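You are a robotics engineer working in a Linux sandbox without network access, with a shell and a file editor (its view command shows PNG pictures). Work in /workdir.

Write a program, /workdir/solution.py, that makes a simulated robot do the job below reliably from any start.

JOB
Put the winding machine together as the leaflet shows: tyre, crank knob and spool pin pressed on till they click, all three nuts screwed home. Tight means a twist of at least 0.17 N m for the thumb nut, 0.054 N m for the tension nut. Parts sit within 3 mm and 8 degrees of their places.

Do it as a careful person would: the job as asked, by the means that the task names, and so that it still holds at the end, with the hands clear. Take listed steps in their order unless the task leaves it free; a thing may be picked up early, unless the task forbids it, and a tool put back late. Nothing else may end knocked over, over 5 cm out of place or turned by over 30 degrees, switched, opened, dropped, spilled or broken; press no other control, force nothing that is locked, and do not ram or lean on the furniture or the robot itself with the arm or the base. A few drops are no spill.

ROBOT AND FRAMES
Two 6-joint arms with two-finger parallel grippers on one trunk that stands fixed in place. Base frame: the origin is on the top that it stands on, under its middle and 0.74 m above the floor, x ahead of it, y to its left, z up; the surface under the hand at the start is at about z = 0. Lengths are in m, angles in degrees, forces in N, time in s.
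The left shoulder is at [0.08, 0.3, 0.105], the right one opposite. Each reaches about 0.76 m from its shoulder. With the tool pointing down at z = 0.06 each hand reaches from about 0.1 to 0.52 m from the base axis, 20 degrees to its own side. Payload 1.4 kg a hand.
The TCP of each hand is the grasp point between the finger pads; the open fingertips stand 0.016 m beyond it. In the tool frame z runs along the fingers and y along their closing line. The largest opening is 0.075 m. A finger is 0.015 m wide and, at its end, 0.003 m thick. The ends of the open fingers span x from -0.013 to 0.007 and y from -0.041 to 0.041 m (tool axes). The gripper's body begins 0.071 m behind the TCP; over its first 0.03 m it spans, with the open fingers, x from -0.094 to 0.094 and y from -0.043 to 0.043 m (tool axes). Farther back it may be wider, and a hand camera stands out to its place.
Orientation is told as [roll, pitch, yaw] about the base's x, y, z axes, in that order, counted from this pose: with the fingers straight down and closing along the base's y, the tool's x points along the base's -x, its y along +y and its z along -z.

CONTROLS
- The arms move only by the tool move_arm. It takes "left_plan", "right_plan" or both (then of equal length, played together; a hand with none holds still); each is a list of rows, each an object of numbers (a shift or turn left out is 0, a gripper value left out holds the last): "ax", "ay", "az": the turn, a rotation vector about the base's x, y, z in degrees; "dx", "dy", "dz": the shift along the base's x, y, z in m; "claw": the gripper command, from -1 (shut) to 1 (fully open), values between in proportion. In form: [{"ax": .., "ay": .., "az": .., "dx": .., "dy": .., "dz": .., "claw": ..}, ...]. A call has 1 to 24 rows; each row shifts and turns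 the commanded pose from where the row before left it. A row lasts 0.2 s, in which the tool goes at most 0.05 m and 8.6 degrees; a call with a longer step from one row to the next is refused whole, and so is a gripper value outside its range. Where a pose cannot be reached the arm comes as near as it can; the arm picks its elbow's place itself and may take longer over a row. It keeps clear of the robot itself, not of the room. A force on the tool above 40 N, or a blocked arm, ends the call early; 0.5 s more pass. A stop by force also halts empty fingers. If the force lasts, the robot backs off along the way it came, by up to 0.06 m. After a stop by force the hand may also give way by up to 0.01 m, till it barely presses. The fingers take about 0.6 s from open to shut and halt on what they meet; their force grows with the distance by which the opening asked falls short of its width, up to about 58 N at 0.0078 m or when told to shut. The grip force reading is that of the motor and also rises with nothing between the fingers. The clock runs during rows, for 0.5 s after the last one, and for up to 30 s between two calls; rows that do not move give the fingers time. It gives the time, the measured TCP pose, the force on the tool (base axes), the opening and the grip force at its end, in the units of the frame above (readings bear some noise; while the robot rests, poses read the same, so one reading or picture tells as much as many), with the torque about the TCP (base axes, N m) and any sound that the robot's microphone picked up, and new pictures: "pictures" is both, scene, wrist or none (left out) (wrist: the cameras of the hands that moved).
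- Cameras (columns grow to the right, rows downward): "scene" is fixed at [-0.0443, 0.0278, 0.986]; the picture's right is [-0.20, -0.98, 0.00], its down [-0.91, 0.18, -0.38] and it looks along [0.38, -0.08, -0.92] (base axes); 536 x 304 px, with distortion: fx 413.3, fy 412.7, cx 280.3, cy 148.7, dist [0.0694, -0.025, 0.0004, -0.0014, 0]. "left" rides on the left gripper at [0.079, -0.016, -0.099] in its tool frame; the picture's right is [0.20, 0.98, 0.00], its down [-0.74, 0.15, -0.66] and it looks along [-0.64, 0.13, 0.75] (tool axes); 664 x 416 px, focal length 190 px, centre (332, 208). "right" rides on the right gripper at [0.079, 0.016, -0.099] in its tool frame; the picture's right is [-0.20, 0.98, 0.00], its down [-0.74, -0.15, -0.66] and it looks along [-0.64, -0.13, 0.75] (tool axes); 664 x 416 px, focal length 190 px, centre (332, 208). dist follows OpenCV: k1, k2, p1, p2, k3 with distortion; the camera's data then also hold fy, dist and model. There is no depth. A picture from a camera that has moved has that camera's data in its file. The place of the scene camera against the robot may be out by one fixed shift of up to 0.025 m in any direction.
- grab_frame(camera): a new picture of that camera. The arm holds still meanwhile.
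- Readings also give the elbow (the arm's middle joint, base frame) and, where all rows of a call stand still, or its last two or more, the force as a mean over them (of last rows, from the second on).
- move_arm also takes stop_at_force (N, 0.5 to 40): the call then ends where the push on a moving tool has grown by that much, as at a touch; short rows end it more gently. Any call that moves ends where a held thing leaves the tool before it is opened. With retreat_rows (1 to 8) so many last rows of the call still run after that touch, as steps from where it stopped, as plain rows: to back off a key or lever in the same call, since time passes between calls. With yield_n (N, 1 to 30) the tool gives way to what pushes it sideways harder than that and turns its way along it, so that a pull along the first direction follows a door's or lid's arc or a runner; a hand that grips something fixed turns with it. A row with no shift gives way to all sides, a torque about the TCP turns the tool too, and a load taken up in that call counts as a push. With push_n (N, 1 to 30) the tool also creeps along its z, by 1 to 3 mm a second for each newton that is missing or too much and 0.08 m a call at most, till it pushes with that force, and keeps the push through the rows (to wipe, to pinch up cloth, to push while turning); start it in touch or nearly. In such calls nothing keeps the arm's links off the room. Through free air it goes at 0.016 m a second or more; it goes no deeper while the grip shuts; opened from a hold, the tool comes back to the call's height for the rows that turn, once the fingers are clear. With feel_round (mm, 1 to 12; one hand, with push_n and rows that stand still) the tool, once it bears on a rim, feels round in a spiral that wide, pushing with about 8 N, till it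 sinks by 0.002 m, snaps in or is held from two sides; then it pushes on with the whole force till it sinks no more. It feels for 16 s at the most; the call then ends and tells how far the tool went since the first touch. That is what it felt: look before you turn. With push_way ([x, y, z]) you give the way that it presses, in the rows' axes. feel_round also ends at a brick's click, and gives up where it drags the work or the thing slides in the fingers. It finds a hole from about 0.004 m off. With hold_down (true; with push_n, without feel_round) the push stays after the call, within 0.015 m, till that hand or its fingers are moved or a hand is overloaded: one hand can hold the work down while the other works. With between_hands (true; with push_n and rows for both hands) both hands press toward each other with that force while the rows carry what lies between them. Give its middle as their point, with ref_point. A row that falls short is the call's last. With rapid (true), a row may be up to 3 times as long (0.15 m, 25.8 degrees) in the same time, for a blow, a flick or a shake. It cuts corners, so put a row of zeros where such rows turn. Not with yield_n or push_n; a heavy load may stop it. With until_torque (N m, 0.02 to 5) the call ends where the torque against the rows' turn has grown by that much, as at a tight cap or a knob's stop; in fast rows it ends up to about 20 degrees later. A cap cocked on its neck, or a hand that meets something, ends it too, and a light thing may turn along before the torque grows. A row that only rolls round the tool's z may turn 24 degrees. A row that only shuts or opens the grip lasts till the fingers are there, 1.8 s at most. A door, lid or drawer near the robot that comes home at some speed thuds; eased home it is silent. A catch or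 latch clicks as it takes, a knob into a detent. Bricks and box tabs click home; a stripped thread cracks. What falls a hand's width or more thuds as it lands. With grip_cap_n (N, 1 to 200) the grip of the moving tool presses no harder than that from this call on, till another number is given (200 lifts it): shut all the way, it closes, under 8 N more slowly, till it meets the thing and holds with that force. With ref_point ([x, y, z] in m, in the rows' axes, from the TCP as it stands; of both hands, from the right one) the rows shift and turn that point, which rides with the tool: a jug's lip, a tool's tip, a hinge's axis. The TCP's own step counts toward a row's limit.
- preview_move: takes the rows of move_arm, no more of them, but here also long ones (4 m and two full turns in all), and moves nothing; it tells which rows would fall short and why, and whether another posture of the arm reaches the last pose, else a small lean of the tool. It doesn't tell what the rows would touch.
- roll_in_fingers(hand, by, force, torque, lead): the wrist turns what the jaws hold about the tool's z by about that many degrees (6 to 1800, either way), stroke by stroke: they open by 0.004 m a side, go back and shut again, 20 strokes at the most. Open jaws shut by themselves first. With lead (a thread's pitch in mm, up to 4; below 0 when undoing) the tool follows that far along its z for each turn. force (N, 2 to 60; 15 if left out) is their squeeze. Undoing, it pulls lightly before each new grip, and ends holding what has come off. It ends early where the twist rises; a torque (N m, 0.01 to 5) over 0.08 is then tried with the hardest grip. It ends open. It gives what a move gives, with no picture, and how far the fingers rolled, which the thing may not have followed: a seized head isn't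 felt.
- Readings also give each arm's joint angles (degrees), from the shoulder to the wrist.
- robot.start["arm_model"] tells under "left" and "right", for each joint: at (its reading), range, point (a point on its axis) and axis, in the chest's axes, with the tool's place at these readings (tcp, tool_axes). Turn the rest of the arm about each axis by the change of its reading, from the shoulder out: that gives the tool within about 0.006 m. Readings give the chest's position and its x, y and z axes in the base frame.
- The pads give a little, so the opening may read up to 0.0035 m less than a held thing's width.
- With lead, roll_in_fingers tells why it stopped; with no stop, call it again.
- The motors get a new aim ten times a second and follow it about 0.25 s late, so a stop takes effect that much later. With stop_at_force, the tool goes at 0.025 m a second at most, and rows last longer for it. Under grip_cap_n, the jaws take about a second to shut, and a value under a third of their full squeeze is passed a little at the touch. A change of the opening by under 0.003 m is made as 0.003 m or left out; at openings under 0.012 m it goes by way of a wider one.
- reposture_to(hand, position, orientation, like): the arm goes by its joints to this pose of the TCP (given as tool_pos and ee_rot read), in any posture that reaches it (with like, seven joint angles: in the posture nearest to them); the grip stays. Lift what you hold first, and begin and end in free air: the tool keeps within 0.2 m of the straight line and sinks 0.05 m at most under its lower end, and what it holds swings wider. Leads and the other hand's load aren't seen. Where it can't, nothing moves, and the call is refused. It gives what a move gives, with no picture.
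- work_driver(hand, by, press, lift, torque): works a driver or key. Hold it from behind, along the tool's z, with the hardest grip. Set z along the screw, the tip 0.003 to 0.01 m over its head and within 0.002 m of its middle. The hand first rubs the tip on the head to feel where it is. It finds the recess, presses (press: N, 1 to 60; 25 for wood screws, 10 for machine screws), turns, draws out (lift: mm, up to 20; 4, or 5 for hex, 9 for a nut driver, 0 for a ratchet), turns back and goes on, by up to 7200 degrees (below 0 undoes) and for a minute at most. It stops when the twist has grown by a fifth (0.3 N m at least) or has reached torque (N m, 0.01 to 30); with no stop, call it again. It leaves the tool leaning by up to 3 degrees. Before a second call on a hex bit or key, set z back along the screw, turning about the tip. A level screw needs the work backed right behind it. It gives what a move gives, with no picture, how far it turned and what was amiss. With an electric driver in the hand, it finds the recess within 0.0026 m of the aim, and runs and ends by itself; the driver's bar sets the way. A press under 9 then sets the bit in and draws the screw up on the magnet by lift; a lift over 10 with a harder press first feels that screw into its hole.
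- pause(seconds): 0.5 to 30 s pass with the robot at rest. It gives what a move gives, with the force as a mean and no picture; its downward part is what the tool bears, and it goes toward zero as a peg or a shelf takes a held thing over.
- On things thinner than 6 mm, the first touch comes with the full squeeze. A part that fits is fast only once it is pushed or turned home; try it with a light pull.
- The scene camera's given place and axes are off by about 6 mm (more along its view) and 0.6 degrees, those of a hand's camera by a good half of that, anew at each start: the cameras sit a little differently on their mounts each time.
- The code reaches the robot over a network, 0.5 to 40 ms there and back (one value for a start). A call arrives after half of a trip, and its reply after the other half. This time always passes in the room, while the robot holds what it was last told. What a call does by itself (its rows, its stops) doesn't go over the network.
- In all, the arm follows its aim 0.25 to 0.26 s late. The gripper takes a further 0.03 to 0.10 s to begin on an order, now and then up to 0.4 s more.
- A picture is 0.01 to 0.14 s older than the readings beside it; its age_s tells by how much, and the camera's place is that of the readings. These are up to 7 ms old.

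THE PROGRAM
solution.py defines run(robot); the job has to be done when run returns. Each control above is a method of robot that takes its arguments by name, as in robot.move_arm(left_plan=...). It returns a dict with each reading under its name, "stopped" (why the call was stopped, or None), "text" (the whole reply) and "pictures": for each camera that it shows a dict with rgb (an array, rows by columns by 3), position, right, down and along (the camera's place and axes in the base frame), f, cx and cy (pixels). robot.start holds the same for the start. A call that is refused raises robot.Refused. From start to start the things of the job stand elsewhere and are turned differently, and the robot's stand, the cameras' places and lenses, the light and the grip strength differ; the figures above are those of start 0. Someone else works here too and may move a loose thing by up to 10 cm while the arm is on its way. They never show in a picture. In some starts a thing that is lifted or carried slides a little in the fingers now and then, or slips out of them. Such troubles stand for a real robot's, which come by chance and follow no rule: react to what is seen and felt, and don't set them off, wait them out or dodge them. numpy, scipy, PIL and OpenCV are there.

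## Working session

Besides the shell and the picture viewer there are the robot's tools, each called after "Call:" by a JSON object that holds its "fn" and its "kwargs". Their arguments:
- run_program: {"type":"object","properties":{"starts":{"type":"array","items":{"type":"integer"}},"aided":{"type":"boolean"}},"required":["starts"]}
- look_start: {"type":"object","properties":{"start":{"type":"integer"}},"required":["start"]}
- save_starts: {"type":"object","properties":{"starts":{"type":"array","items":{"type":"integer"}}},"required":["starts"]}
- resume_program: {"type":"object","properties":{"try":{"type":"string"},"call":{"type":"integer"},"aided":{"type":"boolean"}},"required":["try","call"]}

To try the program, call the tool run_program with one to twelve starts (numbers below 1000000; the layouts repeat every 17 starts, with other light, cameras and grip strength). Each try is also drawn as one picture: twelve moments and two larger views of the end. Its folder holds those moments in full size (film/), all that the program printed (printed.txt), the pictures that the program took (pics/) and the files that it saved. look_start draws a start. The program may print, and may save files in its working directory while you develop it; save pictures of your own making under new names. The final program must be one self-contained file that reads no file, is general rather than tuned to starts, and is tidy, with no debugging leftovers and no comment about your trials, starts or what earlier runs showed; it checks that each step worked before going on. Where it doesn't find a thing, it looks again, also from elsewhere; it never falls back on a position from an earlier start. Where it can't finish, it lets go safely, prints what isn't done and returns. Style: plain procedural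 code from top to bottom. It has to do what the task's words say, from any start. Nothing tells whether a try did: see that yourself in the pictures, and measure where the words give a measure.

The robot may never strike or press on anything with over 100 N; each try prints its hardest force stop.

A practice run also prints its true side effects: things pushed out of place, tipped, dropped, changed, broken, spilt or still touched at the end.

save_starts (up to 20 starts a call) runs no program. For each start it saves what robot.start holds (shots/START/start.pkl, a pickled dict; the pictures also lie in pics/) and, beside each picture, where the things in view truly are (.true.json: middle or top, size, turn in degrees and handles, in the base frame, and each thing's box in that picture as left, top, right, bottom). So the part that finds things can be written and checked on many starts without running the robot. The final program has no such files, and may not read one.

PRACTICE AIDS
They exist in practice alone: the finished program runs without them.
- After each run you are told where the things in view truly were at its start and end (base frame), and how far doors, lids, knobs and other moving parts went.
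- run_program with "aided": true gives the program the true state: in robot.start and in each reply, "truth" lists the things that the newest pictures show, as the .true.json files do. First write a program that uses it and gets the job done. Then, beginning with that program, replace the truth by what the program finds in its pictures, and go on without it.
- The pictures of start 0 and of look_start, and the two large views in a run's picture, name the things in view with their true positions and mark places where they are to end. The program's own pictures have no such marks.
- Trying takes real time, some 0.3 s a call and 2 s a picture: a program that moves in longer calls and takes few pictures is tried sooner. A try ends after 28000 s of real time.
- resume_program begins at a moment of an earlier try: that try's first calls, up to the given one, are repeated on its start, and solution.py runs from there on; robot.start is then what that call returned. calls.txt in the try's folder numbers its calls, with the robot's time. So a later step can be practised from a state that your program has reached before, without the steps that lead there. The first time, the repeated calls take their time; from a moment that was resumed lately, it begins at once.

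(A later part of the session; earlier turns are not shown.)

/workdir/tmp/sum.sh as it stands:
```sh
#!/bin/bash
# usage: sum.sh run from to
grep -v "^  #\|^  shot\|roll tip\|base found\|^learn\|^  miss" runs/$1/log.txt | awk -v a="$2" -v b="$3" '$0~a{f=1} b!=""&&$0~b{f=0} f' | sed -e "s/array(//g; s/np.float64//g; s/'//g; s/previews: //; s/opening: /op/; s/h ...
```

```bash
cd /workdir; for s in 35 38; do grep "=====" runs/028_start$s/log.txt | cut -c1-60 | tr '\n' ';'; echo; done; tmp/sum.sh 028_start36 "TRAY" "" 200 | grep -v ahead | head -90
```

```text
===== spindle sim 186 real 347 cpu 46 rss 246;===== tyre sim 240 real 417 cpu 49 rss 246;===== wheel sim 285 real 484 cpu 49 rss 246;===== spacer sim 380 real 607 cpu 52 rss 246;===== spacer sim 423 real 663 cpu 53 rss 246;===== bar sim 456 real 706 cpu 53 rss 246;===== thumb nut sim 491 real 750 cpu 54 rss 246;===== thumb nut sim 656 real 1014 cpu 56 rss 246;===== disc sim 820 real 1268 cpu 60 rss 246;===== disc sim 856 real 1303 cpu 61 rss 246;===== tension nut sim 908 real 1356 cpu 62 rss 246;===== crank sim 1029 real 1562 cpu 63 rss 246;===== knob sim 1077 real 1633 cpu 65 rss 246;===== spool pin sim 1357 real 2205 cpu 75 rss 246;
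===== spindle sim 166 real 353 cpu 50 rss 245;===== tyre sim 195 real 390 cpu 51 rss 245;===== wheel sim 237 real 444 cpu 52 rss 245;===== spacer sim 294 real 525 cpu 54 rss 245;===== spacer sim 326 real 564 cpu 55 rss 245;===== bar sim 433 real 710 cpu 57 rss 245;===== thumb nut sim 469 real 755 cpu 58 rss 245;===== thumb nut sim 597 real 956 cpu 59 rss 245;===== disc sim 958 real 1540 cpu 66 rss 245;===== disc sim 991 real 1582 cpu 67 rss 245;===== tension nut sim 1020 real 1620 cpu 68 rss 245;===== crank sim 1142 real 1866 cpu 70 rss 245;===== knob sim 1206 real 1949 cpu 73 rss 245;===== spool pin sim 1298 real 2079 cpu 76 rss 245;
TRAY ([ 356.6, -141.4, -0. ]), (3.20), [120., 115.]))
STOCK wheel 0.65 [358. -86. 29.] 0
STOCK spacer 0.81 [ 393. -221. 17.] 0
STOCK spacer 0.41 [ 280. -105. 15.] 0
STOCK bar 0.8 [ 441. -136. 19.] 0
STOCK thumb nut 0.76 [ 326. -220. 14.] 0
STOCK thumb nut 0.75 [ 268. -229. 13.] 0
STOCK crank 0.71 [279. -90. 16.] 0
TRAY ([355.8, 355.8, -0. ]), (0.12), [120., 100.]))
STOCK spindle 0.42 [200. 434. 21.] 0
STOCK tyre 0.72 [312. 310. 11.] 0
STOCK disc 0.46 [356. 418. 15.] 0
STOCK disc 0.45 [356. 356. 13.] 0
STOCK tension nut 0.79 [400. 288. 12.] 0
STOCK knob 0.45 [206. 340. 8.] 89
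STOCK spool pin 0.67 [434. 377. 13.] 99
STOCK bobbin 0.61 [178. 385. 6.] 0
STOCK spool 0.74 [432. 428. 26.] 0
DRAG (-25.5, -22) [-165. -45. 0.] [-151.1 -34.7 0. 0. 0. 29.7] spare -151.27 -35.81 16.87
SLID [ 4.1 9.8 0. 0. 0. 26. ] -17.99
DRAG (26.1, -22) [-45. -30. 0.] [-40.2 -30.4 0. 0. 0. -8.1] spare -17.18 10.23 6.13
SLID [ 14. 0.9 0. 0. 0. -10.1] -3.54
===== spindle sim 195 real 389 cpu 52 rss 245
LOOK spindle [(0.52, [199.1, 433. , 22.2]), 0), (0.52, [199. , 433. , 22.1]), 0)] true [197. 431. 23.] t0
PICK spindle merit 0.41 [-1.3 0.3 -0.2] {cost: 0.1, d1.0, lean: 0.0, op25.9, merit: 4.5, room: 4.5, aside: 0.0, less: 0.0, hv37.5, rise: -0.7, elbow: 39.7, 2.0} yaw 60
 HELD merit 0.59 found 0.71 [-1.5 -0.2 32.7] axis [ 1. -0.4]
 HELD merit 0.43 found 0.62 [-1.7 -0.2 32.8] axis [ 1.3 -0.6]
TRY spindle (0, 0) start [ 0.1 -0.4 -0.4 0. 0. -0.1]
 first push to 0.1
 pushed to 0.1 (want < 4.0 of 15.6) [ 0.6 -1.1 0.1 -0.3 -0.3 -0.1]
SEEN spindle merit 0.43 [ 0.4 -0.8 -0.8] true [-25. -22.] y-179 t0 z[14, 60]
===== tyre sim 227 real 429 cpu 53 rss 245
LOOK tyre [(0.62, [313.3, 310.1, 10. ]), 0)] true [311. 309. 11.] t0
PICK tyre merit 0.36 [ 0.9 -0.8 0.2] {cost: 0.0, d1.0, lean: 0.0, op39.7, merit: 4.5, room: 4.5, aside: 0.0, less: 0.0, hv20.0, rise: 0.3, elbow: 73.2, 1.0} yaw 0
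 HELD merit 0.62 found 0.76 [-0.2 -0.3 18.2] axis [-0.5 0.2]
 HELD merit 0.67 found 0.78 [-0.7 -0.3 18.9] axis [0.1 0.1]
TRY tyre (0, 0) start [-0.1 0.4 0.4 -0.5 -0.3 0.4]
 first push to -0.8
 pushed to -0.8 (want < 14.0 of 44.4) [ 0.1 -0.8 -0.8 -0.7 -0.4 0.4]
 PRESS 5 -2.57 0
 PRESS 22 -4.96 1
SEEN tyre merit 0.74 [-0.4 0.4 1.2] true [-25. -22.] y-59 t0 z[16, 26]
===== wheel sim 267 real 481 cpu 53 rss 245
LOOK wheel [(0.58, [358.9, -89.8, 29.3]), 0), (0.58, [359. , -89.8, 29. ]), 0)] true [357. -90. 29.] t0
PICK wheel merit 0.48 [-0.1 0.8 -0.3] {cost: 0.0, d1.0, lean: 0.0, op31.7, merit: 4.5, room: 4.5, aside: 0.0, less: 0.0, hv37.5, rise: 0.5, elbow: 123.2, 1.0} yaw 30
 HELD merit 0.50 found 0.61 [-0.7 -0.4 31.3] axis [-0.3 -0.2]
 HELD merit 0.52 found 0.61 [-0.4 -0.3 31.1] axis [-0.5 -0.3]
TRY wheel (0, 0) start [ 0.3 -1.3 -1.5 -0. 0. -0.1]
 first push to 0.0
 pushed to 0.0 (want < 3.0 of 15.6) [-0. 0.5 -0. 0.9 -0.2 -0.2]
SEEN wheel merit 0.54 [ 0.8 0.4 -0.4] true [ 26. -21.] y24 t0 z[14, 60]
===== spacer sim 301 real 520 cpu 55 rss 245
LOOK spacer [(0.76, [ 396.1, -223.6, 17.4]), 0)] true [ 464. -280. 8.] t90 [ 395. -225. 16.] t0
PICK spacer merit 0.54 [-0.5 -0.5 -0.4] {cost: 0.0, d1.0, lean: 0.0, op29.3, merit: 4.5, room: 4.5, aside: 0.0, less: 0.0, hv21.0, rise: 1.9, elbow: 119.0, 1.0} yaw 15
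 HELD merit 0.54 found 0.71 [-0.5 -0.3 22.6] axis [1.8 0. ]
 HELD merit 0.45 found 0.62 [-1.1 -0.4 23.5] axis [ 3. -0.]
TRY spacer (0, 0) start [ 0.4 0.7 2.5 4.3 -0.9 0.1]
 first push to -2.3
 pushed to -2.3 (want < 5.0 of 39.4) [-0.8 0.1 -2.4 4.7 -1.1 0.3]
SEEN spacer merit 0.45 [-0.4 0.8 -2.8] true [-72. -22.] y99 t0 z[14, 34]
===== spacer sim 333 real 557 cpu 56 rss 245
LOOK spacer [(0.32, [ 280.4, -107.3, 13.5]), 0), (0.32, [ 279.9, -107.6, 15.3]), 0)] true?
PICK spacer merit 0.23 [ 0.2 -0.1 0.4] {cost: 0.0, d1.0, lean: 0.0, op29.3, merit: 1.1, room: 2.5, aside: 0.0, less: 3.5, hv20.0, rise: -2.0, elbow: 95.4, 1.0} yaw 45
NOT PICKED spacer False
LOOK spacer [(0.27, [ 281.1, -108.7, 14.9]), 0), (0.27, [ 280.3, -107.1, 10.6]), 0)] true?
PICK spacer merit 0.22 [ 0.5 0.6 -0.1] {cost: 0.1, d1.0, lean: 0.0, op29.3, merit: 1.1, room: 2.5, aside: 0.0, less: 3.5, hv20.0, rise: -0.6, elbow: 119.8, 2.0} yaw 15
NOT PICKED spacer False
LOOK spacer [(0.29, [275.8, -78.7, 14.4]), 0), (0.19, [ 281.1, -108.8, 15.5]), 0)] true?
PICK spacer merit 0.16 [ 0.5 -0.5 -0.6] {cost: 0.0, d1.0, lean: 0.0, op29.3, merit: 1.1, room: 2.5, aside: 0.0, less: 3.5, hv20.0, rise: -1.1, elbow: 106.2, 1.0} yaw 45
NOT PICKED spacer False
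LOOK spacer [(0.27, [275.6, -76.6, 12.2]), 0), (0.25, [275.5, -76.7, 15.2]), 0)] true?
PICK spacer merit 0.17 [-1.8 -2.7 0.7] {cost: 0.1, d1.0, lean: 0.0, op29.3, merit: 1.1, room: 2.5, aside: 0.0, less: 3.5, hv20.0, rise: -3.3, elbow: 110.7, 2.0} yaw 75
 HELD merit 0.33 found 0.37 [-0.5 0.1 25.4] axis [-0.9 0.1]
 HELD merit 0.24 found 0.32 [-0.5 0.1 25.6] axis [-1.7 0.3]
TRY spacer (0, 0) start [ 0.3 1. -0.3 -0. 0.1 0.2]
 first push to 34.1
 pushed to 33.7 (want < 5.0 of 39.4) [ 0.4 0.9 33.7 1.5 -0.6 0.1]
 HELD merit 0.18 found 0.22 [ 0. -2.1 25.5] axis [-1.2 0. ]
TRY spacer (0, 0) start [ 0.2 -0. 1.1 0.1 -0. 0.1]
 first push to -4.6
 pushed to -4.6 (want < 5.0 of 39.4) [ 0.4 -0. -4.6 -0.3 -0.1 -0. ]
SEEN spacer merit 0.13 [ 0.4 0.8 13.6] true?
SEEN spacer merit 0.18 [ 0.8 -0.8 -1.2] true [418. 139.] y81 t90 z[-3, 18] [-72. -22.] y99 t0 z[14, 34]
SEEN spacer merit 0.22 [-0.8 0.4 5.2] true [-72. -22.] y99 t0 z[14, 34]
SEEN spacer merit 0.15 [-0.4 -0.4 -2.8] true [-72. -22.] y99 t0 z[14, 34]
SEEN spacer merit 0.16 [ 0.8 -0.4 6.8] true [418. 139.] y81 t90 z[-3, 18] [-72. -22.] y99 t0 z[14, 34]
SEEN spacer merit 0.22 [-0.4 0.8 14. ] true [-72. -22.] y99 t0 z[14, 34]
SEEN spacer merit 0.14 [-0.8 -0.8 -2.8] true [-72. -22.] y99 t0 z[14, 34]
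SEEN spacer merit 0.15 [ 0.8 -0.4 7.2] true [418. 139.] y81 t90 z[-3, 18] [-72. -22.] y99 t0 z[14, 34]
SEEN spacer merit 0.24 [-0.8 0.8 4.8] true [-72. -22.] y99 t0 z[14, 34]
```

```bash
cd /workdir; tmp/sum.sh 028_start37 "===== thumb nut" "" 200 | grep -v ahead | head -70; grep STOCK runs/028_start37/log.txt
```

```text
===== thumb nut sim 484 real 772 cpu 57 rss 245
LOOK thumb nut [(0.43, [ 245.3, -282.5, 21.6]), 0), (0.24, [ 247.3, -284.8, 15.1]), 0)] true [ 243. -292. 13.] t0 [ 210. -134. 7.] t0
PICK thumb nut merit 0.24 [0. 0.1 0.8] {cost: 0.0, d1.0, lean: 0.0, op37.5, merit: 3.6, room: 4.5, aside: 0.0, less: 2.2, hv20.0, rise: 4.0, elbow: 29.3, 2.0} yaw -3
 HELD merit 0.57 found 0.70 [-0.5 -0.3 22.1] axis [0.5 0.3]
 HELD merit 0.57 found 0.67 [-0.3 -0.3 21.9] axis [0.1 0.3]
TRY thumb nut (0, 0) start [ 0.1 -0.3 0.5 -0.4 -0.1 0.1]
 first push to 5.0
 pushed to 5.0 (want < 7.5 of 11.4) [ 0.2 0.6 5. 0.2 -0.2 0.2]
SEEN thumb nut merit 0.55 [0.8 0.8 1.2] true [-72. -22.] y65 t0 z[42, 56] [ 23. -183.] y140 t0 z[0, 14]
SEEN thumb nut merit 0.57 [0.8 0.8 0.8] true [-72. -22.] y65 t0 z[42, 56] [ 23. -183.] y140 t0 z[0, 14]
SEEN thumb nut merit 0.52 [0.8 0.8 0. ] true [-72. -22.] y65 t0 z[42, 56] [ 23. -183.] y140 t0 z[0, 14]
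Not done: thumb nut, thumb nut, disc, disc, tension nut, crank, knob, spool pin, bobbin, spool
END sim 630 real 984 cpu 59 rss 245
STOCK wheel 0.46 [ 353. -133.   30.] 0
STOCK spacer 0.46 [ 360. -220.   17.] 0
STOCK spacer 0.41 [ 298. -284.   15.] 0
STOCK bar 0.51 [ 438. -185.   12.] 0
STOCK thumb nut 0.37 [ 248. -283.   17.] 26
STOCK thumb nut 0.65 [ 213. -127.    9.] 0
STOCK crank 0.54 [ 271. -133.   17.] 0
STOCK spindle 0.47 [152. 258.  24.] 0
STOCK tyre 0.53 [300. 378.   9.] 0
STOCK disc 0.47 [347. 296.  14.] 0
STOCK disc 0.46 [346. 357.  15.] 0
STOCK tension nut 0.76 [448. 253.  11.] 0
STOCK knob 0.64 [278. 317.  15.] 89
STOCK spool pin 0.8 [321. 227.  13.] 99
STOCK bobbin 0.68 [193. 348.   7.] 0
STOCK spool 0.75 [428. 372.  26.] 0
```

```bash
cd /workdir; tmp/sum.sh 028_start46 "===== thumb nut" "" 200 | grep -v ahead | head -80
```

```text
===== thumb nut sim 494 real 701 cpu 58 rss 245
LOOK thumb nut [(0.6, [ 318.4, -155.3, 12.5]), 0)] true [ 250. -170. 13.] t0 [ 317. -159. 13.] t0
PICK thumb nut merit 0.47 [ 0.6 -0.3 0.7] {cost: 0.0, d1.0, lean: 0.0, op37.5, merit: 4.5, room: 4.5, aside: 0.0, less: 0.0, hv20.0, rise: -0.5, elbow: 102.6, 1.0} yaw 30
 HELD merit 0.65 found 0.77 [-0.4 0.7 17.2] axis [-0.6 0. ]
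 HELD merit 0.55 found 0.68 [-0.8 0.7 17.7] axis [-1.2 -0.1]
TRY thumb nut (0, 0) start [ 0.5 0.5 3.4 0.7 -0. -0.1]
 first push to 5.9
 pushed to 5.3 (want < 7.5 of 11.4) [-0.5 0.3 5.2 2.5 -0.2 -0. ]
SEEN thumb nut merit 0.57 [0.8 0. 0.8] true [246. -72.] y82 t0 z[6, 20] [-73. -22.] y81 t0 z[42, 56]
===== thumb nut sim 629 real 902 cpu 59 rss 245
LOOK thumb nut [(0.69, [ 251.9, -167.7, 13.2]), 0)] true [ 250. -170. 13.] t0 [117. 124. 49.] t0
PICK thumb nut merit 0.37 [0.3 0.4 0.3] {cost: 0.0, d1.0, lean: 0.0, op37.5, merit: 4.5, room: 4.5, aside: 0.0, less: 0.0, hv20.0, rise: 0.2, elbow: 65.2, 2.0} yaw 27
 HELD merit 0.63 found 0.77 [ 0.6 0.8 20.3] axis [-1.6 -0.3]
 HELD merit 0.64 found 0.76 [ 0.7 0.8 20.4] axis [-2.1 -0.5]
TRY thumb nut (0, 0) start [-0.3 0.7 0.1 -0. -0. 0. ]
 first push to 10.9
 pushed to 10.6 (want < 7.5 of 11.4) [-0.5 0.1 10.5 1.2 -0.6 0. ]
 HELD merit 0.58 found 0.69 [ 0.6 0.9 20.4] axis [-2.2 -0.7]
TRY thumb nut (0, 0) start [ 0.6 -0.1 2.1 0.4 -0.1 0. ]
 first push to 7.7
 pushed to 7.1 (want < 7.5 of 11.4) [ 0. -0.8 7.1 1.3 -0.5 -0.1]
SEEN thumb nut merit 0.45 [ 0. -0.8 -2.8] true [ 82. -23.] y110 t0 z[42, 56] [-73. -22.] y81 t0 z[42, 56]
SEEN thumb nut merit 0.52 [0.8 0.8 0.4] true [ 82. -23.] y110 t0 z[42, 56] [-73. -22.] y81 t0 z[42, 56]
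SEEN thumb nut merit 0.64 [0.8 0. 0.4] true [ 82. -23.] y110 t0 z[42, 56] [-73. -22.] y81 t0 z[42, 56]
Not done: thumb nut, disc, disc, tension nut, crank, knob, spool pin, bobbin, spool
END sim 792 real 1143 cpu 60 rss 245
```

```bash
cd /workdir; tmp/sum.sh 028_start42 "===== crank" "===== bobbin" 200 | grep -v ahead | head -80
```

```text
===== crank sim 796 real 1267 cpu 55 rss 244
SQUARE 24 0.79 0.10 true [ 26. -21.] y23 t0 z[14, 60]
LOOK crank [(0.66, [ 242.6, -191.5, 15.7]), 0)] true [ 242. -192. 16.] t0
PICK crank merit 0.64 [ 0.1 0.1 -0.2] {cost: 0.2, d1.0, lean: 0.0, op33.2, merit: 4.5, room: 4.5, aside: 0.0, less: 0.0, hv27.5, rise: 0.3, elbow: 81.5, 1.0} yaw 95
 HELD merit 0.59 found 0.68 [ 0.7 -0.3 15.9] axis [-0.5 0.1]
 HELD merit 0.49 found 0.66 [ 0.5 0.1 16.2] axis [-0.4 0.1]
TRY crank (0, 0) start [ 0.2 -0.4 0. -0.7 0.4 0.4]
 first push to 2.2
 pushed to 2.2 (want < 3.0 of 10.4) [-0.1 1.8 2.2 -0.1 0.1 0.3]
SEEN crank merit 0.64 [ 0. 0. -0.8] true [ 38. -21.] y2 t2 z[49, 70]
===== knob sim 831 real 1300 cpu 56 rss 244
LOOK knob [(0.51, [158.6, 214.1, 8.4]), 89), (0.51, [158.6, 214.1, 8.4]), 89)] true [158. 212. 8.] t89
PICK knob merit 0.45 [-1.1 0.4 -0.3] {cost: 3.9, d0.0, lean: -90.0, op40.5, merit: 4.5, room: 4.5, aside: 0.0, less: 0.0, hv25.6, rise: 0.0, elbow: 35.9, 4.0} yaw 12
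 HELD merit 0.56 found 0.68 [ 2.3 -13.8 8.8] axis [-0.2 57.3]
REST ([302.6, 214.5, 14.1]), (89.0), [-0., 0., -1.]))
LOOK knob [(0.64, [289.1, 211.4, 14.2]), 89), (0.64, [289. , 211.3, 14.2]), 89)] true [288. 208. 14.] t89
PICK knob merit 0.37 [ 0. -0.3 0.5] {cost: 2.2, d0.0, lean: -45.0, op30.6, merit: 4.5, room: 4.5, aside: 0.0, less: 0.0, hv25.8, rise: -0.2, elbow: 87.3, 1.0} yaw 11
 HELD merit 0.40 found 0.58 [-12.4 -0.3 22.3] axis [40.4 -0.4]
REST ([288.8, 212.3, 5.6]), (0.0), [ 0.7, -0. , -0.7]))
LOOK knob [(0.49, [291.9, 209. , 25.1]), 1), (0.45, [294.1, 210.7, 19.8]), 0)] true [294. 209. 20.] t0
PICK knob merit 0.44 [-0.3 0.9 -0.7] {cost: 0.0, d1.0, lean: 0.0, op30.6, merit: 4.5, room: 4.5, aside: 0.0, less: 0.0, hv24.1, rise: 4.0, elbow: 86.6, 1.0} yaw -22
 HELD merit 0.49 found 0.68 [ 1.2 -0.6 27.5] axis [ 2.1 -0.2]
 HELD merit 0.39 found 0.57 [ 1.4 -0.9 27.5] axis [1.7 0. ]
 crank merit 0.57 found 0.65 yaw 2.4 [ 53.8 -20.4 66.2] true [ 38. -21.] y2 t2 z[49, 70]
TRY knob (0, 0) start [-0. 0.2 -0.6 -0.1 0. 0.2]
 first push to 7.7
 pushed to 7.7 (want < 4.0 of 10.0) [ 0.7 -1.7 7.8 -1.2 -0.5 0.1]
 HELD merit 0.52 found 0.69 [ 1.7 -0.8 27.4] axis [1.2 0.1]
 crank merit 0.56 found 0.65 yaw 4.1 [ 54.3 -18.9 65.3] true [ 38. -20.] y5 t9 z[48, 74]
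TRY knob (0, 0) start [ 0.6 -1. 1. -0.4 -0.2 -0.1]
 first push to 8.2
 pushed to 8.2 (want < 4.0 of 10.0) [ 1.4 -3. 8.2 -1.4 -0.6 -0.1]
 HELD merit 0.52 found 0.67 [ 1.8 -0.9 27.3] axis [1.2 0.2]
 crank merit 0.52 found 0.53 yaw 4.7 [ 53.6 -19.2 65.9] true [ 39. -20.] y6 t15 z[46, 76]
TRY knob (-1.3, 0) start [-0.1 0.4 -0. -0.7 -0.3 -0.2]
 first push to 4.8
 pushed to 4.8 (want < 4.0 of 10.0) [ 0.2 0.6 4.8 -1. -0.3 -0.1]
 HELD merit 0.48 found 0.64 [ 1.8 -0.9 27.2] axis [1.3 0.2]
 crank merit 0.37 found 0.45 yaw 4.3 [ 53.4 -18.9 65.6] true [ 41. -20.] y6 t25 z[42, 78]
TRY knob (1.3, 0) start [ 0. -0. 0.1 0.1 -0. 0.1]
 first push to 4.5
 pushed to 4.5 (want < 4.0 of 10.0) [ 0.7 -1.7 4.5 -0.4 -0.2 0.1]
 HELD merit 0.50 found 0.67 [ 1.8 -0.9 27.1] axis [1.3 0.2]
 crank merit 0.41 found 0.49 yaw 5.1 [ 53.4 -18.6 64.2] true [ 41. -20.] y6 t25 z[42, 78]
TRY knob (0, 1.5) start [ 0.1 0.6 -0.2 0.3 0.1 0.1]
 first push to 7.7
 pushed to 7.7 (want < 4.0 of 10.0) [ 0.9 -1.1 7.7 -0.7 -0.3 0.1]
 HELD merit 0.50 found 0.67 [ 1.8 -0.9 27. ] axis [1.4 0.2]
 crank merit 0.36 found 0.48 yaw 4.8 [ 54.4 -18.5 64.7] true [ 41. -20.] y6 t25 z[42, 78]
TRY knob (0, -1.5) start [ 0.3 0.1 -0.4 0.2 0.1 0.2]
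 first push to 4.5
 pushed to 4.5 (want < 4.0 of 10.0) [-0.5 -0.6 4.5 -0.1 -0.1 0.2]
 HELD merit 0.50 found 0.67 [ 1.8 -0.9 27. ] axis [1.4 0.1]
 crank merit 0.41 found 0.46 yaw 5.0 [ 53.7 -18.8 64.5] true [ 41. -20.] y6 t25 z[42, 78]
TRY knob (-2.7, 0) start [-0.6 0. -0.2 0.1 -0. -0.1]
 first push to 7.9
 pushed to 7.9 (want < 4.0 of 10.0) [-0.2 -0.8 8. -0.3 -0.2 -0. ]
 HELD merit 0.47 found 0.64 [ 1.8 -0.9 27.1] axis [1.5 0.3]
 crank merit 0.39 found 0.46 yaw 5.1 [ 53.8 -18.7 64.3] true [ 41. -20.] y6 t25 z[42, 78]
TRY knob (2.7, 0) start [-0.5 0.2 0.4 0. 0.2 0.1]
 first push to 4.4
 pushed to 4.4 (want < 4.0 of 10.0) [ 0.1 -1.3 4.4 -1.2 -0.3 0.1]
 HELD merit 0.49 found 0.66 [ 1.9 -0.8 27. ] axis [1.3 0.1]
 crank merit 0.38 found 0.47 yaw 4.6 [ 53.4 -19.2 65.3] true [ 41. -20.] y6 t25 z[42, 78]
TRY knob (0, 3) start [-0.2 -0.6 0.2 0.1 -0. -0.1]
 first push to 7.9
 pushed to 7.9 (want < 4.0 of 10.0) [-0.9 1.5 7.9 0. -0.1 -0. ]
 HELD merit 0.50 found 0.68 [ 1.9 -0.9 27. ] axis [1.3 0.2]
 crank merit 0.37 found 0.47 yaw 3.6 [ 52.8 -19.1 65.6] true [ 41. -20.] y6 t25 z[42, 78]
TRY knob (0, -3) start [ 0.2 0.4 -0.6 0.3 0.1 -0.1]
 first push to 8.1
 pushed to 8.1 (want < 4.0 of 10.0) [-0.1 0.3 8.1 -0. -0. -0.1]
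REST ([308.8, 98.7, -0.4]), (6.50e-06), [ 0., 0., -1.]))
LOOK knob [(0.51, [312.3, 96.9, 15.2]), 0), (0.38, [310.6, 96.1, 18.3]), 0)] true [313. 96. 14.] t0
PICK knob merit 0.36 [-0.5 0.6 -0.2] {cost: 0.0, d1.0, lean: 0.0, op30.6, merit: 4.5, room: 4.5, aside: 0.0, less: 0.0, hv23.9, rise: 1.7, elbow: 132.5, 1.0} yaw -45
 HELD merit 0.44 found 0.61 [ 0.9 -0.4 27.7] axis [-0.1 -0.3]
 HELD merit 0.45 found 0.62 [ 1.2 -0.7 27.5] axis [0.1 0.2]
 crank merit 0.38 found 0.47 yaw 4.1 [ 52.4 -18.8 64.1] true [ 41. -20.] y6 t25 z[42, 78]
TRY knob (0, 0) start [-0.2 0.4 0.2 0.1 -0.1 0.1]
 first push to 3.7
```

```bash
cd /workdir; tmp/sum.sh 028_start42 "===== knob" "" 200 | grep -v ahead | tail -42; echo; tmp/sum.sh 028_start35 "===== knob" "===== spool pin" 170 | grep -v "ahead\|HELD" | head -70
```

```text
SEEN knob merit 0.30 [0.8 0.8 9.2] true [ 63. -13.] y-70 t33 z[48, 83]
SEEN knob merit 0.14 [ 0.8 0.8 10.4] true [ 64. -12.] y-67 t30 z[48, 83]
SEEN knob merit -0.03 [-0.8 0.8 14.8] true [ 64. -12.] y-67 t30 z[48, 83]
SEEN knob merit 0.02 [-0.4 -0.8 -2.8] true [ 64. -12.] y-67 t30 z[48, 83]
===== spool pin sim 1046 real 1680 cpu 62 rss 244
LOOK spool pin [(0.78, [362.8, 267.2, 13.1]), 99), (0.78, [362.8, 267.2, 13.2]), 99)] true?
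PICK spool pin merit 0.55 [-0.5 0.2 0.6] {cost: 4.1, d0.0, lean: -65.0, op19.9, merit: 3.5, room: 4.4, aside: 0.0, less: 2.2, hv29.4, rise: 0.0, elbow: 174.8, 4.0} yaw 46
 HELD merit 0.30 found 0.51 [-23.9 0.1 21.2] axis [52.1 0. ]
REST ([316.7, 216.7, 17.6]), (99.0), [-0.6, -0. , -0.8]))
LOOK spool pin [(0.78, [290.5, 211.4, 12.9]), 99), (0.78, [290.5, 211.4, 12.9]), 99)] true?
PICK spool pin merit 0.57 [ 0.4 -0.1 0.5] {cost: 2.6, d0.0, lean: -55.0, op19.9, merit: 4.5, room: 4.5, aside: 0.0, less: 0.0, hv31.3, rise: -0.2, elbow: 85.6, 1.0} yaw 9
 HELD merit 0.41 found 0.59 [-20. 0.4 23.9] axis [47.5 -0.1]
REST ([286.9, 212. , 6.5]), (4.00), [ 0.8, -0. , -0.6]))
LOOK spool pin [(0.64, [285.4, 215.4, 34.5]), 0)] true?
PICK spool pin merit 0.56 [-0.1 -0.8 -0.1] {cost: 0.0, d1.0, lean: 0.0, op33.8, merit: 4.5, room: 4.5, aside: 0.0, less: 0.0, hv45.0, rise: 0.1, elbow: 83.3, 1.0} yaw -19
 HELD merit 0.47 found 0.61 [ 0.1 0. 17.3] axis [0.7 0.9]
 HELD merit 0.46 found 0.60 [-0.2 0. 17.9] axis [0.5 1.2]
TRY spool pin (0, 0) start [-0.3 0. -0.9 0.1 -0. 0. ]
 first push to 4.3
 PRESS 4.32 -1.52 1
 pushed to -1.5 (want < 3.5 of 7.6) [-0.7 -0.1 -1.5 -1.1 -0.2 -0. ]
SEEN spool pin merit 0.66 [-0.4 0. 0.8] true?
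===== bobbin sim 1137 real 1826 cpu 66 rss 244
LOOK bobbin [(0.7, [243.7, 279.4, 11. ]), 0)] true [243. 278. 12.] t0
PICK bobbin merit 0.51 [-0.5 0.2 0.4] {cost: 0.0, d1.0, lean: 0.0, op34.0, merit: 4.5, room: 4.5, aside: 0.0, less: 0.0, hv20.7, rise: -0.7, elbow: 38.7, 1.0} yaw 0
 HELD merit 0.49 found 0.61 [-0.2 0.6 15.9] axis [-1.4 0.2]
 HELD merit 0.56 found 0.67 [-0.7 0.7 17.1] axis [-3.1 0.2]
TRY bobbin (0, 0) start [-0.4 0.4 0.8 -0.2 -0.3 0.1]
 first push to 10.5
 pushed to 2.1 (want < 4.0 of 14.4) [-0.6 0.2 2.1 -0.9 -0.7 0. ]
SEEN bobbin merit 0.52 [0.8 0. 1.2] true [-27. -22.] y-175 t0 z[46, 58]
===== spool sim 1168 real 1876 cpu 67 rss 244
LOOK spool [(0.71, [419.1, 260.4, 27.5]), 0)] true [418. 260. 28.] t0
PICK spool merit 0.60 [-0.4 0.9 -0.1] {cost: 0.0, d1.0, lean: 0.0, op41.8, merit: 4.5, room: 4.5, aside: 0.0, less: 0.0, hv45.0, rise: 0.7, elbow: 152.8, 1.0} yaw 0
 HELD merit 0.63 found 0.72 [ 0.1 0.4 15.4] axis [ 0.4 -0.1]
 HELD merit 0.58 found 0.70 [ 0.4 0.3 15.2] axis [ 0.2 -0.1]
TRY spool (0, 0) start [-0.5 -0.2 0.6 0. 0.1 0.3]
 first push to -0.2
 pushed to -0.2 (want < 6.0 of 45.0) [-0.1 -0.7 -0.2 -0.5 -0.2 -0. ]
SEEN spool merit 0.61 [ 0.4 0.4 -0.4] true [55. 43.] y-117 t0 z[26, 69]
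The winding machine is together.
END sim 1204 real 1926 cpu 68 rss 244

===== knob sim 1077 real 1633 cpu 65 rss 246
LOOK knob [(0.46, [313.4, 289. , 14.4]), 89), (0.31, [313.9, 289.1, 18.5]), 0)] true [316. 292. 14.] t89
PICK knob merit 0.41 [ 1.6 1.6 -0.5] {cost: 3.6, d0.0, lean: 90.0, op30.6, merit: 4.5, room: 4.5, aside: 0.0, less: 0.0, hv23.9, rise: 0.0, elbow: 90.0, 4.0} yaw -29
REST ([408. , 219.3, 14.1]), (89.0), [ 0., -0., -1.]))
LOOK knob [(0.46, [400.5, 206.5, 14.6]), 89), (0.45, [400.4, 206.6, 14.4]), 89)] true [402. 206. 14.] t89
PICK knob merit 0.39 [4.7 2.7 0.5] {cost: 2.6, d0.0, lean: -55.0, op30.6, merit: 4.5, room: 4.5, aside: 0.0, less: 0.0, hv25.7, rise: 0.2, elbow: 209.2, 3.0} yaw 42
REST ([398.2, 209.5, 5.6]), (2.95e-06), [ 0.7, -0. , -0.7]))
LOOK knob [(0.43, [395.4, 205.9, 27.2]), 0), (0.41, [398.9, 202.7, 20. ]), 0)] true [400. 204. 20.] t0
PICK knob merit 0.43 [ 0.3 -0.3 0.1] {cost: 0.0, d1.0, lean: 0.0, op30.6, merit: 4.5, room: 4.5, aside: 0.0, less: 0.0, hv24.0, rise: 4.0, elbow: 133.9, 1.0} yaw -11
 crank merit 0.38 found 0.54 yaw -0.9 [ 53.4 -22.6 66.8] true [ 39. -23.] y-4 t6 z[47, 71]
TRY knob (0, 0) start [-0.6 0.5 0. 0.3 0.1 0.3]
 first push to 6.3
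 pushed to 6.3 (want < 4.0 of 10.0) [-2.7 2.6 6.3 0.5 0.5 0.5]
 crank merit 0.47 found 0.67 yaw 1.7 [ 53.4 -20. 68.1] true [ 38. -22.] y1 t0 z[50, 69]
TRY knob (0, 0) start [-0.7 -0.3 0.5 0.2 -0. 0.1]
 first push to 8.5
 pushed to 8.5 (want < 4.0 of 10.0) [-1.8 0.9 8.5 0.4 0.2 0.1]
 crank merit 0.31 found 0.45 yaw -4.8 [ 54. -22.9 66.8] true [ 40. -23.] y-4 t13 z[47, 76]
TRY knob (-1.3, 0) start [ 0.1 0.5 -0.7 0.2 -0. -0. ]
 first push to 4.3
 pushed to 4.3 (want < 4.0 of 10.0) [ 1.7 -2.5 4.4 -0.8 -0.6 -0. ]
 crank merit 0.30 found 0.43 yaw -5.1 [ 53.5 -23.7 66.3] true [ 41. -24.] y-4 t25 z[42, 78]
TRY knob (1.3, 0) start [-0.5 -0.3 0. 0. 0.1 -0. ]
 first push to 8.5
 pushed to 8.5 (want < 4.0 of 10.0) [-0.9 -0.7 8.4 -0.4 0. -0. ]
 crank merit 0.32 found 0.43 yaw -5.3 [ 53.4 -23.8 65.7] true [ 41. -24.] y-4 t25 z[42, 78]
TRY knob (0, 1.5) start [ 0.5 0.1 -0.4 -0.1 -0.2 -0.1]
 first push to 7.9
 pushed to 7.9 (want < 4.0 of 10.0) [ 0.4 0.1 7.9 -0.4 -0.4 -0.1]
 crank merit 0.29 found 0.43 yaw -5.5 [ 52.7 -23.3 64.6] true [ 41. -24.] y-4 t25 z[42, 78]
TRY knob (0, -1.5) start [-0.3 -0.3 -0.5 0.1 -0.1 -0.1]
 first push to 8.8
 pushed to 8.8 (want < 4.0 of 10.0) [-1. -0.7 8.8 -0.2 -0.2 -0.1]
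 crank merit 0.34 found 0.46 yaw -5.8 [ 53.4 -24. 65.9] true [ 41. -24.] y-4 t25 z[42, 78]
TRY knob (-2.7, 0) start [0.2 0.7 0.4 0.1 0.1 0.1]
 first push to 5.5
 pushed to 5.5 (want < 4.0 of 10.0) [ 1.4 -1.2 5.7 -0.5 -0.2 0.2]
 crank merit 0.29 found 0.49 yaw -4.1 [ 53. -23.1 65.1] true [ 41. -24.] y-5 t17 z[46, 77]
TRY knob (2.7, 0) start [-0.6 0.9 0.1 -0. -0.1 0.3]
 first push to 8.4
 pushed to 8.4 (want < 4.0 of 10.0) [-0.1 -0.1 8.3 -0.7 -0.4 0.2]
 crank merit 0.31 found 0.45 yaw -6.4 [ 53.5 -24.2 64.5] true [ 42. -24.] y-5 t25 z[42, 78]
TRY knob (0, 3) start [-0.4 -0. -0.1 0.2 0.1 -0.1]
 first push to 5.7
 pushed to 5.7 (want < 4.0 of 10.0) [-0.1 0.5 5.7 -0.7 -0.4 -0. ]
 crank merit 0.32 found 0.44 yaw -6.3 [ 54.2 -24.2 65.6] true [ 42. -24.] y-4 t25 z[42, 78]
TRY knob (0, -3) start [-0.3 -0.2 0.4 0. -0.1 -0.1]
 first push to 9.4
 pushed to 9.4 (want < 4.0 of 10.0) [-1.6 0.4 9.5 0.1 0. -0.1]
REST ([264.5, 116.1, -0.4]), (0.0), [ 0., 0., -1.]))
LOOK knob [(0.4, [265.8, 115.6, 15.6]), 0), (0.3, [264.8, 112.7, 22.5]), 0)] true [270. 114. 14.] t0
PICK knob merit 0.45 [0.2 0.2 0.7] {cost: 0.0, d1.0, lean: 0.0, op30.6, merit: 4.5, room: 4.5, aside: 0.0, less: 0.0, hv23.9, rise: 2.1, elbow: 96.8, 1.0} yaw -45
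 crank merit 0.27 found 0.45 yaw -9.3 [ 54.7 -24.7 65.1] true [ 43. -25.] y-5 t27 z[42, 79]
TRY knob (0, 0) start [-0.1 0.4 0.2 -0.3 -0.2 0. ]
 first push to 4.7
 pushed to 4.7 (want < 4.0 of 10.0) [-0.1 0.4 4.7 -0.6 -0.4 -0. ]
 crank merit 0.33 found 0.51 yaw -12.1 [ 55. -25.2 65.3] true [ 43. -25.] y-5 t27 z[42, 79]
TRY knob (0, 0) start [ 0.3 0.6 0.3 -0. -0.1 0. ]
 first push to 6.3
 pushed to 6.3 (want < 4.0 of 10.0) [ 0.5 0.7 6.3 -0.1 -0.2 0.1]
 crank merit 0.34 found 0.49 yaw -10.7 [ 55.2 -25.1 64.9] true [ 43. -25.] y-5 t27 z[42, 79]
TRY knob (-1.3, 0) start [ 0.3 -0.3 0.4 0.1 -0.1 0. ]
 first push to 5.4
 pushed to 5.4 (want < 4.0 of 10.0) [-0.6 0.7 5.4 0.2 0.1 0. ]
 crank merit 0.32 found 0.48 yaw -9.5 [ 55.5 -24.9 64.3] true [ 43. -25.] y-5 t27 z[42, 79]
TRY knob (1.3, 0) start [-0.3 0.6 0.1 -0.1 -0.1 0. ]
 first push to 4.8
 pushed to 4.8 (want < 4.0 of 10.0) [-0.4 0.5 4.8 -0.4 -0.2 -0. ]
 crank merit 0.30 found 0.42 yaw -8.2 [ 55.2 -24.8 63.6] true [ 43. -25.] y-6 t27 z[42, 79]
TRY knob (0, 1.5) start [ 0.3 0.6 -0.3 0.3 0.2 0.1]
```

```bash
cd /workdir; awk '/===== thumb nut/{f=1} f' runs/028_start37/log.txt | grep -v "^  shot\|base found" | cut -c1-210 | sed -n 22,140p
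```

```text
  #395 t508.4 r  n5 d[0. 0. 0.] {'until_torque': 0.07}-> p[170.9  60.6  75.4] F[2 4 4] T[-0.03, -0.15, 0.09] w23.8 g26  
  roll tip [-0.5  0.1  0. ] lag [-0.4  0.2  0. ] roll 103
  #396 t509.2 r  n1 d[ 0.  -0.1  3.2] -> p[170.8  60.4  75.4] F[1 1 0] T[-0.03, -0.04, 0.05] w23.8 g25  
  #397 t510.1 r  n1 d[0. 0. 0.] c32 -> p[170.5  60.2  75.2] F[ 0 -1  1] T[0.02, -0.01, 0.0] w31.8 g0  
  #398 t512.9 r  n11 d[0. 0. 0.] c32 -> p[171.1  58.   72.5] F[1 6 0] T[-0.08, 0.01, -0.08] w31.8 g0  
  roll tip [-0.5  0.4  0. ] lag [ 0. -0. -0.] roll -96
  #399 t513.7 r  n1 d[-1.9  2.4  0.3] -> p[168.2  61.   72.7] F[1 4 1] T[-0.04, 0.02, 0.0] w31.8 g0  
  #400 t515.0 r  n1 d[0. 0. 0.] c0 {'grip_cap_n': 12}-> p[168.   61.1  72.9] F[1 0 0] T[-0.06, 0.07, 0.02] w24.2 g13  
  #401 t518.5 r  n9 d[0. 0. 0.] {'until_torque': 0.07}-> p[172.1  59.6  71.3] F[1 0 1] T[0.01, -0.13, 0.09] w23.8 g12  
  roll tip [-1.5 -0.8 -0. ] lag [1.3 0.8 0. ] roll 96
  #402 t521.2 r  n10 d[0. 0. 0.] c32 -> p[169.   60.7  72.8] F[1 7 1] T[-0.02, 0.09, -0.02] w31.8 g0  
  roll tip [1.3 0.6 0. ] lag [0.6 0.4 0. ] roll -96
  #403 t522.4 r  n1 d[0. 0. 0.] c0 {'grip_cap_n': 12}-> p[169.   61.1  71.6] F[0 2 1] T[-0.13, 0.06, -0.03] w23.9 g14  
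  #404 t525.5 r  n9 d[0. 0. 0.] {'until_torque': 0.07}-> p[172.3  59.5  70.2] F[1 2 0] T[0.0, -0.14, 0.08] w23.8 g15  
  roll tip [-0.  -0.4 -0. ] lag [0.5 0.7 0. ] roll 96
  #405 t528.2 r  n10 d[0. 0. 0.] c32 -> p[168.9  62.3  72.3] F[2 6 1] T[-0.09, -0.07, -0.07] w31.8 g0  
  roll tip [0.  0.6 0. ] lag [0.5 0.4 0. ] roll -95
  #406 t529.4 r  n1 d[0. 0. 0.] c0 {'grip_cap_n': 12}-> p[167.7  61.3  72.1] F[ 1  2 -1] T[-0.12, 0.09, 0.01] w24.3 g7  
  #407 t532.9 r  n9 d[0. 0. 0.] {'until_torque': 0.07}-> p[172.   59.3  70.9] F[3 4 1] T[0.06, -0.04, 0.09] w23.8 g14  
  roll tip [0.1 0.  0. ] lag [0.4 0.6 0. ] roll 95
  #408 t536.7 r  n10 d[0. 0. 0.] c32 -> p[169.   60.7  72.2] F[-2 -4 -1] T[0.0, -0.02, -0.07] w31.8 g0  
  roll tip [-0.4  0.1  0. ] lag [0.6 0.6 0. ] roll -95
  #409 t537.8 r  n1 d[0. 0. 0.] c0 {'grip_cap_n': 12}-> p[168.5  61.1  72.6] F[-1  0  0] T[-0.06, 0.0, -0.02] w24.3 g8  
  #410 t541.5 r  n9 d[0. 0. 0.] {'until_torque': 0.07}-> p[171.7  59.2  70.8] F[ 0 -5  0] T[0.0, -0.05, 0.09] w24.3 g8  
  roll tip [0. 0. 0.] lag [0.4 0.5 0. ] roll 95
  #411 t544.6 r  n10 d[0. 0. 0.] c32 -> p[168.1  62.   72.9] F[2 7 1] T[-0.07, -0.03, -0.01] w31.4 g0  
  roll tip [ 0.2 -0.  -0. ] lag [0.3 0.6 0. ] roll -95
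  #412 t545.7 r  n1 d[0. 0. 0.] c0 {'grip_cap_n': 12}-> p[168.1  61.5  72.4] F[ 1  0 -1] T[0.03, 0.03, 0.01] w24.5 g11  
  #413 t549.2 r  n9 d[0. 0. 0.] {'until_torque': 0.07}-> p[171.9  59.5  71. ] F[ 0 -4  0] T[0.08, -0.09, 0.07] w24.5 g11  
  roll tip [0.2 0.1 0. ] lag [0.3 0.5 0. ] roll 95
  #414 t552.2 r  n10 d[0. 0. 0.] c32 -> p[168.1  62.4  72.2] F[2 7 1] T[-0.04, 0.01, -0.05] w31.5 g0  
  roll tip [-0.2 -0.  -0. ] lag [0.3 0.5 0. ] roll -95
  #415 t552.9 r  n1 d[ 1.2 -2.   0.8] -> p[168.2  60.1  72.4] F[1 2 0] T[0.0, 0.03, -0.04] w31.5 g0  
  #416 t554.2 r  n1 d[0. 0. 0.] c0 {'grip_cap_n': 12}-> p[169.2  61.   72.6] F[0 1 0] T[0.06, 0.01, -0.01] w24.5 g11  
  #417 t557.4 r  n9 d[0. 0. 0.] {'until_torque': 0.07}-> p[172.2  59.5  71.9] F[3 7 1] T[-0.17, -0.02, 0.09] w23.9 g8  
  roll tip [0.  0.4 0. ] lag [0.  0.1 0. ] roll 96
  #418 t560.5 r  n10 d[0. 0. 0.] c32 -> p[169.4  59.7  72.9] F[2 3 1] T[0.0, 0.03, -0.06] w31.9 g0  
  roll tip [-0.4 -0.3 -0. ] lag [0.2 0.3 0. ] roll -95
  #419 t561.9 r  n1 d[0. 0. 0.] c0 {'grip_cap_n': 12}-> p[169.5  60.8  73.3] F[ 0 -2  0] T[0.09, 0.0, 0.05] w23.9 g14  
  #420 t565.0 r  n9 d[0. 0. 0.] {'until_torque': 0.07}-> p[171.2  60.   72.7] F[3 5 2] T[-0.06, -0.08, 0.09] w23.6 g14  
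  roll tip [-0.4  0.4  0. ] lag [0.3 0.1 0. ] roll 95
  #421 t568.7 r  n10 d[0. 0. 0.] c32 -> p[170.2  59.5  73.2] F[ 0 -1 -1] T[0.0, -0.06, -0.06] w31.7 g0  
  roll tip [ 0.1 -0.4 -0. ] lag [0.2 0.3 0. ] roll -95
  #422 t569.8 r  n1 d[0. 0. 0.] c0 {'grip_cap_n': 12}-> p[169.8  60.7  73.9] F[0 1 1] T[-0.04, 0.05, 0.0] w24.2 g8  
  #423 t573.0 r  n9 d[0. 0. 0.] {'until_torque': 0.07}-> p[171.1  59.8  72.8] F[4 6 1] T[-0.13, -0.01, 0.1] w24.2 g8  
  roll tip [-0.6  0.  -0. ] lag [0.5 0.3 0. ] roll 96
  #424 t576.4 r  n10 d[0. 0. 0.] c32 -> p[169.5  59.9  73.6] F[0 4 2] T[-0.06, 0.02, -0.07] w31.2 g0  
  roll tip [0.2 0.1 0. ] lag [0.4 0.2 0. ] roll -96
  #425 t577.7 r  n1 d[0. 0. 0.] c0 {'grip_cap_n': 12}-> p[169.6  60.7  73.6] F[-1 -1  1] T[0.01, 0.02, -0.02] w24.3 g10  
  #426 t581.2 r  n9 d[0. 0. 0.] {'until_torque': 0.07}-> p[170.9  59.7  72.7] F[3 6 1] T[-0.01, -0.1, 0.1] w24.3 g11  
  roll tip [-0.2 -0.  -0. ] lag [-0.   0.4  0. ] roll 96
  #427 t584.2 r  n10 d[0. 0. 0.] c32 -> p[169.1  60.3  73.9] F[ 0 -1 -1] T[0.04, 0.04, -0.08] w31.4 g0  
  roll tip [-0.2  0.2  0. ] lag [0.1 0.3 0. ] roll -96
  #428 t585.5 r  n1 d[0. 0. 0.] c0 {'grip_cap_n': 12}-> p[169.5  60.8  73.9] F[0 2 0] T[0.05, -0.02, -0.04] w24.4 g11  
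  #429 t589.1 r  n9 d[0. 0. 0.] {'until_torque': 0.07}-> p[172.1  59.5  72.7] F[3 5 1] T[-0.06, -0.07, 0.05] w24.3 g11  
  roll tip [-0.4  0.2  0. ] lag [0.2 0.3 0. ] roll 95
  #430 t592.2 r  n10 d[0. 0. 0.] c32 -> p[168.8  58.9  73.7] F[1 0 0] T[0.04, 0.07, -0.04] w31.4 g0  
  roll tip [-0.1 -0.1 -0. ] lag [0.3 0.4 0. ] roll -95
  #431 t593.5 r  n1 d[0. 0. 0.] c0 {'grip_cap_n': 12}-> p[169.3  60.6  74.1] F[1 0 0] T[0.05, 0.0, -0.04] w24.1 g7  
  #432 t596.3 r  n9 d[0. 0. 0.] {'until_torque': 0.07}-> p[181.4  71.7  75.2] F[2 1 1] T[0.02, -0.15, 0.07] w9.8 g0 stopped in row 7 (right hand): the held thing left the tool; the commanded pose is now the mea
  roll tip [ 2.  -2.2 -0.1] lag [0. 0. 0.] roll 34
  #433 t598.6 r  n8 d[0. 0. 0.] c32 -> p[164.8  89.4  77.1] F[-5  7  2] T[-0.03, -0.04, -0.15] w31.7 g0  
  roll tip [3.7 3.3 0.4] lag [-1.8 -1.7 -0.2] roll -99
  #434 t599.5 r  n1 d[  3.9 -29.   -4. ] -> p[164.1  86.5  76.4] F[-6 12  2] T[-0.05, -0.03, -0.13] w31.2 g0  
  #435 t600.2 r  n1 d[  4.8 -26.1  -3.3] -> p[165.2  85.4  75.9] F[-8 10  2] T[0.08, -0.05, -0.11] w30.9 g0  
  #436 t601.1 r  n1 d[0. 0. 0.] c0 {'grip_cap_n': 50}-> p[167.   70.9  73.3] F[-7  8  2] T[0.06, 0.06, -0.05] w0.0 g41  
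  #437 t602.0 r  n1 d[0. 0. 0.] c32 -> p[167.3  84.7  75.9] F[-6  9  2] T[0.03, 0.05, -0.08] w31.1 g0  
  #438 t603.0 r  n2 d[ 0.4 -0.9 22. ] -> p[186.6  19.3  85.9] F[-1 -3 -3] T[0.08, 0.09, 0.04] w32.0 g0  
  #439 t604.7 r  n6 d[-18.2  64.3  12.7] -> p[173.6  78.5  99.5] F[-1 -4 -2] T[-0.03, -0.03, -0.02] w32.0 g0  
SEEN thumb nut merit 0.55 [0.8 0.8 1.2] true [-72. -22.] y65 t0 z[42, 56] [  23. -183.] y140 t0 z[0, 14]
  #441 t605.8 r  n2 d[0. 0. 0.] c32 -> p[173.   81.1 102.1] F[1 3 1] T[-0.05, 0.0, -0.07] w32.0 g0  
  roll tip [0.8 0.1 0. ] lag [1.7 1.7 0.3] roll -110
  #442 t606.5 r  n1 d[ -3.8 -20.9 -29. ] -> p[170.4  63.1  78.6] F[ 1 -3  1] T[0.0, 0.03, 0.03] w32.0 g0  
  #443 t607.2 r  n1 d[-0.9 -3.  -6.5] -> p[170.3  63.1  78. ] F[-1 -2  2] T[-0.05, -0.01, 0.03] w32.0 g0  
  #444 t609.6 r  n1 d[0. 0. 0.] c0 {'grip_cap_n': 12}-> p[171.8  55.9  76.9] F[-1 -1  4] T[-0.07, 0.0, -0.02] w0.0 g9  
  #445 t610.5 r  n1 d[0. 0. 0.] c32 -> p[171.9  64.7  78.1] F[0 0 3] T[-0.03, 0.02, -0.01] w31.9 g0  
  #446 t611.4 r  n2 d[ 0.4 -0.9 22. ] -> p[169.8  54.7  87.9] F[-1 -1 -1] T[0.04, -0.07, 0.03] w32.0 g0  
  #447 t612.4 r  n2 d[ 2.3  8.5 12.3] -> p[170.1  62.4  97.8] F[1 0 0] T[0.04, -0.02, 0.0] w32.0 g0  
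SEEN thumb nut merit 0.57 [0.8 0.8 0.8] true [-72. -22.] y65 t0 z[42, 56] [  23. -183.] y140 t0 z[0, 14]
  #449 t613.4 r  n2 d[0. 0. 0.] c32 -> p[170.3  62.5  97.8] F[0 0 0] T[0.01, -0.03, -0.01] w32.0 g0  
  roll tip [0. 0. 0.] lag [2.3 1.9 0.1] roll -110
  #450 t614.2 r  n1 d[ -1.   -2.3 -24.2] -> p[169.4  61.1  78.3] F[0 1 2] T[-0.1, 0.04, -0.01] w32.0 g0  
  #451 t614.9 r  n1 d[-0.3 -0.9 -5.3] -> p[170.1  60.7  78.2] F[-1  5  5] T[-0.1, -0.01, -0.02] w32.0 g0  
  #452 t617.4 r  n1 d[0. 0. 0.] c0 {'grip_cap_n': 12}-> p[170.5  57.9  77.3] F[-1  0  3] T[-0.09, -0.05, -0.04] w0.2 g0  
  #453 t618.8 r  n1 d[0. 0. 0.] c32 -> p[170.8  67.2  78.8] F[0 0 2] T[-0.05, 0.01, -0.01] w31.1 g0  
  #454 t619.7 r  n2 d[ 0.4 -0.9 22. ] -> p[170.   59.7  91.4] F[ 0 -2 -2] T[0.04, -0.03, -0.04] w31.2 g0  
  #455 t620.4 r  n1 d[1.5 6.5 9.8] -> p[170.7  65.   99.9] F[-1 -4 -2] T[-0.02, -0.01, 0.04] w31.2 g0  
SEEN thumb nut merit 0.52 [0.8 0.8 0. ] true [-72. -22.] y65 t0 z[42, 56] [  23. -183.] y140 t0 z[0, 14]
  #457 t621.5 r  n1 d[0. 0. 0.] c41 -> p[170.9  65.  100.2] F[ 1  0 -1] T[0.01, -0.02, -0.01] w41.3 g0  
  #458 t626.9 r  n24 d[ 129.7 -410.5   45.6] -> p[ 303.1 -344.9  147.1] F[ 5 -1  3] T[0.0, 0.04, 0.04] w41.3 g0  
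  #459 t628.0 r  n3 d[-30.9 -39.5   3.1] -> p[ 272.7 -385.4  150.8] F[ 5 -2  2] T[-0.01, -0.05, 0.06] w41.3 g0  
  #460 t628.9 l  n1 d[0. 0. 0.] c46 -> p[268.9 379.4 164.4] F[ 0 -1  0] T[0.01, 0.03, 0.01] w45.5 g0  
  #461 t629.6 l  n1 d[-0.9  1.2 -2. ] -> p[268.3 380.6 163.8] F[0 0 1] T[-0.03, 0.02, 0.03] w45.5 g0  
Not done: thumb nut, thumb nut, disc, disc, tension nut, crank, knob, spool pin, bobbin, spool
END sim 630 real 984 cpu 59 rss 245
```

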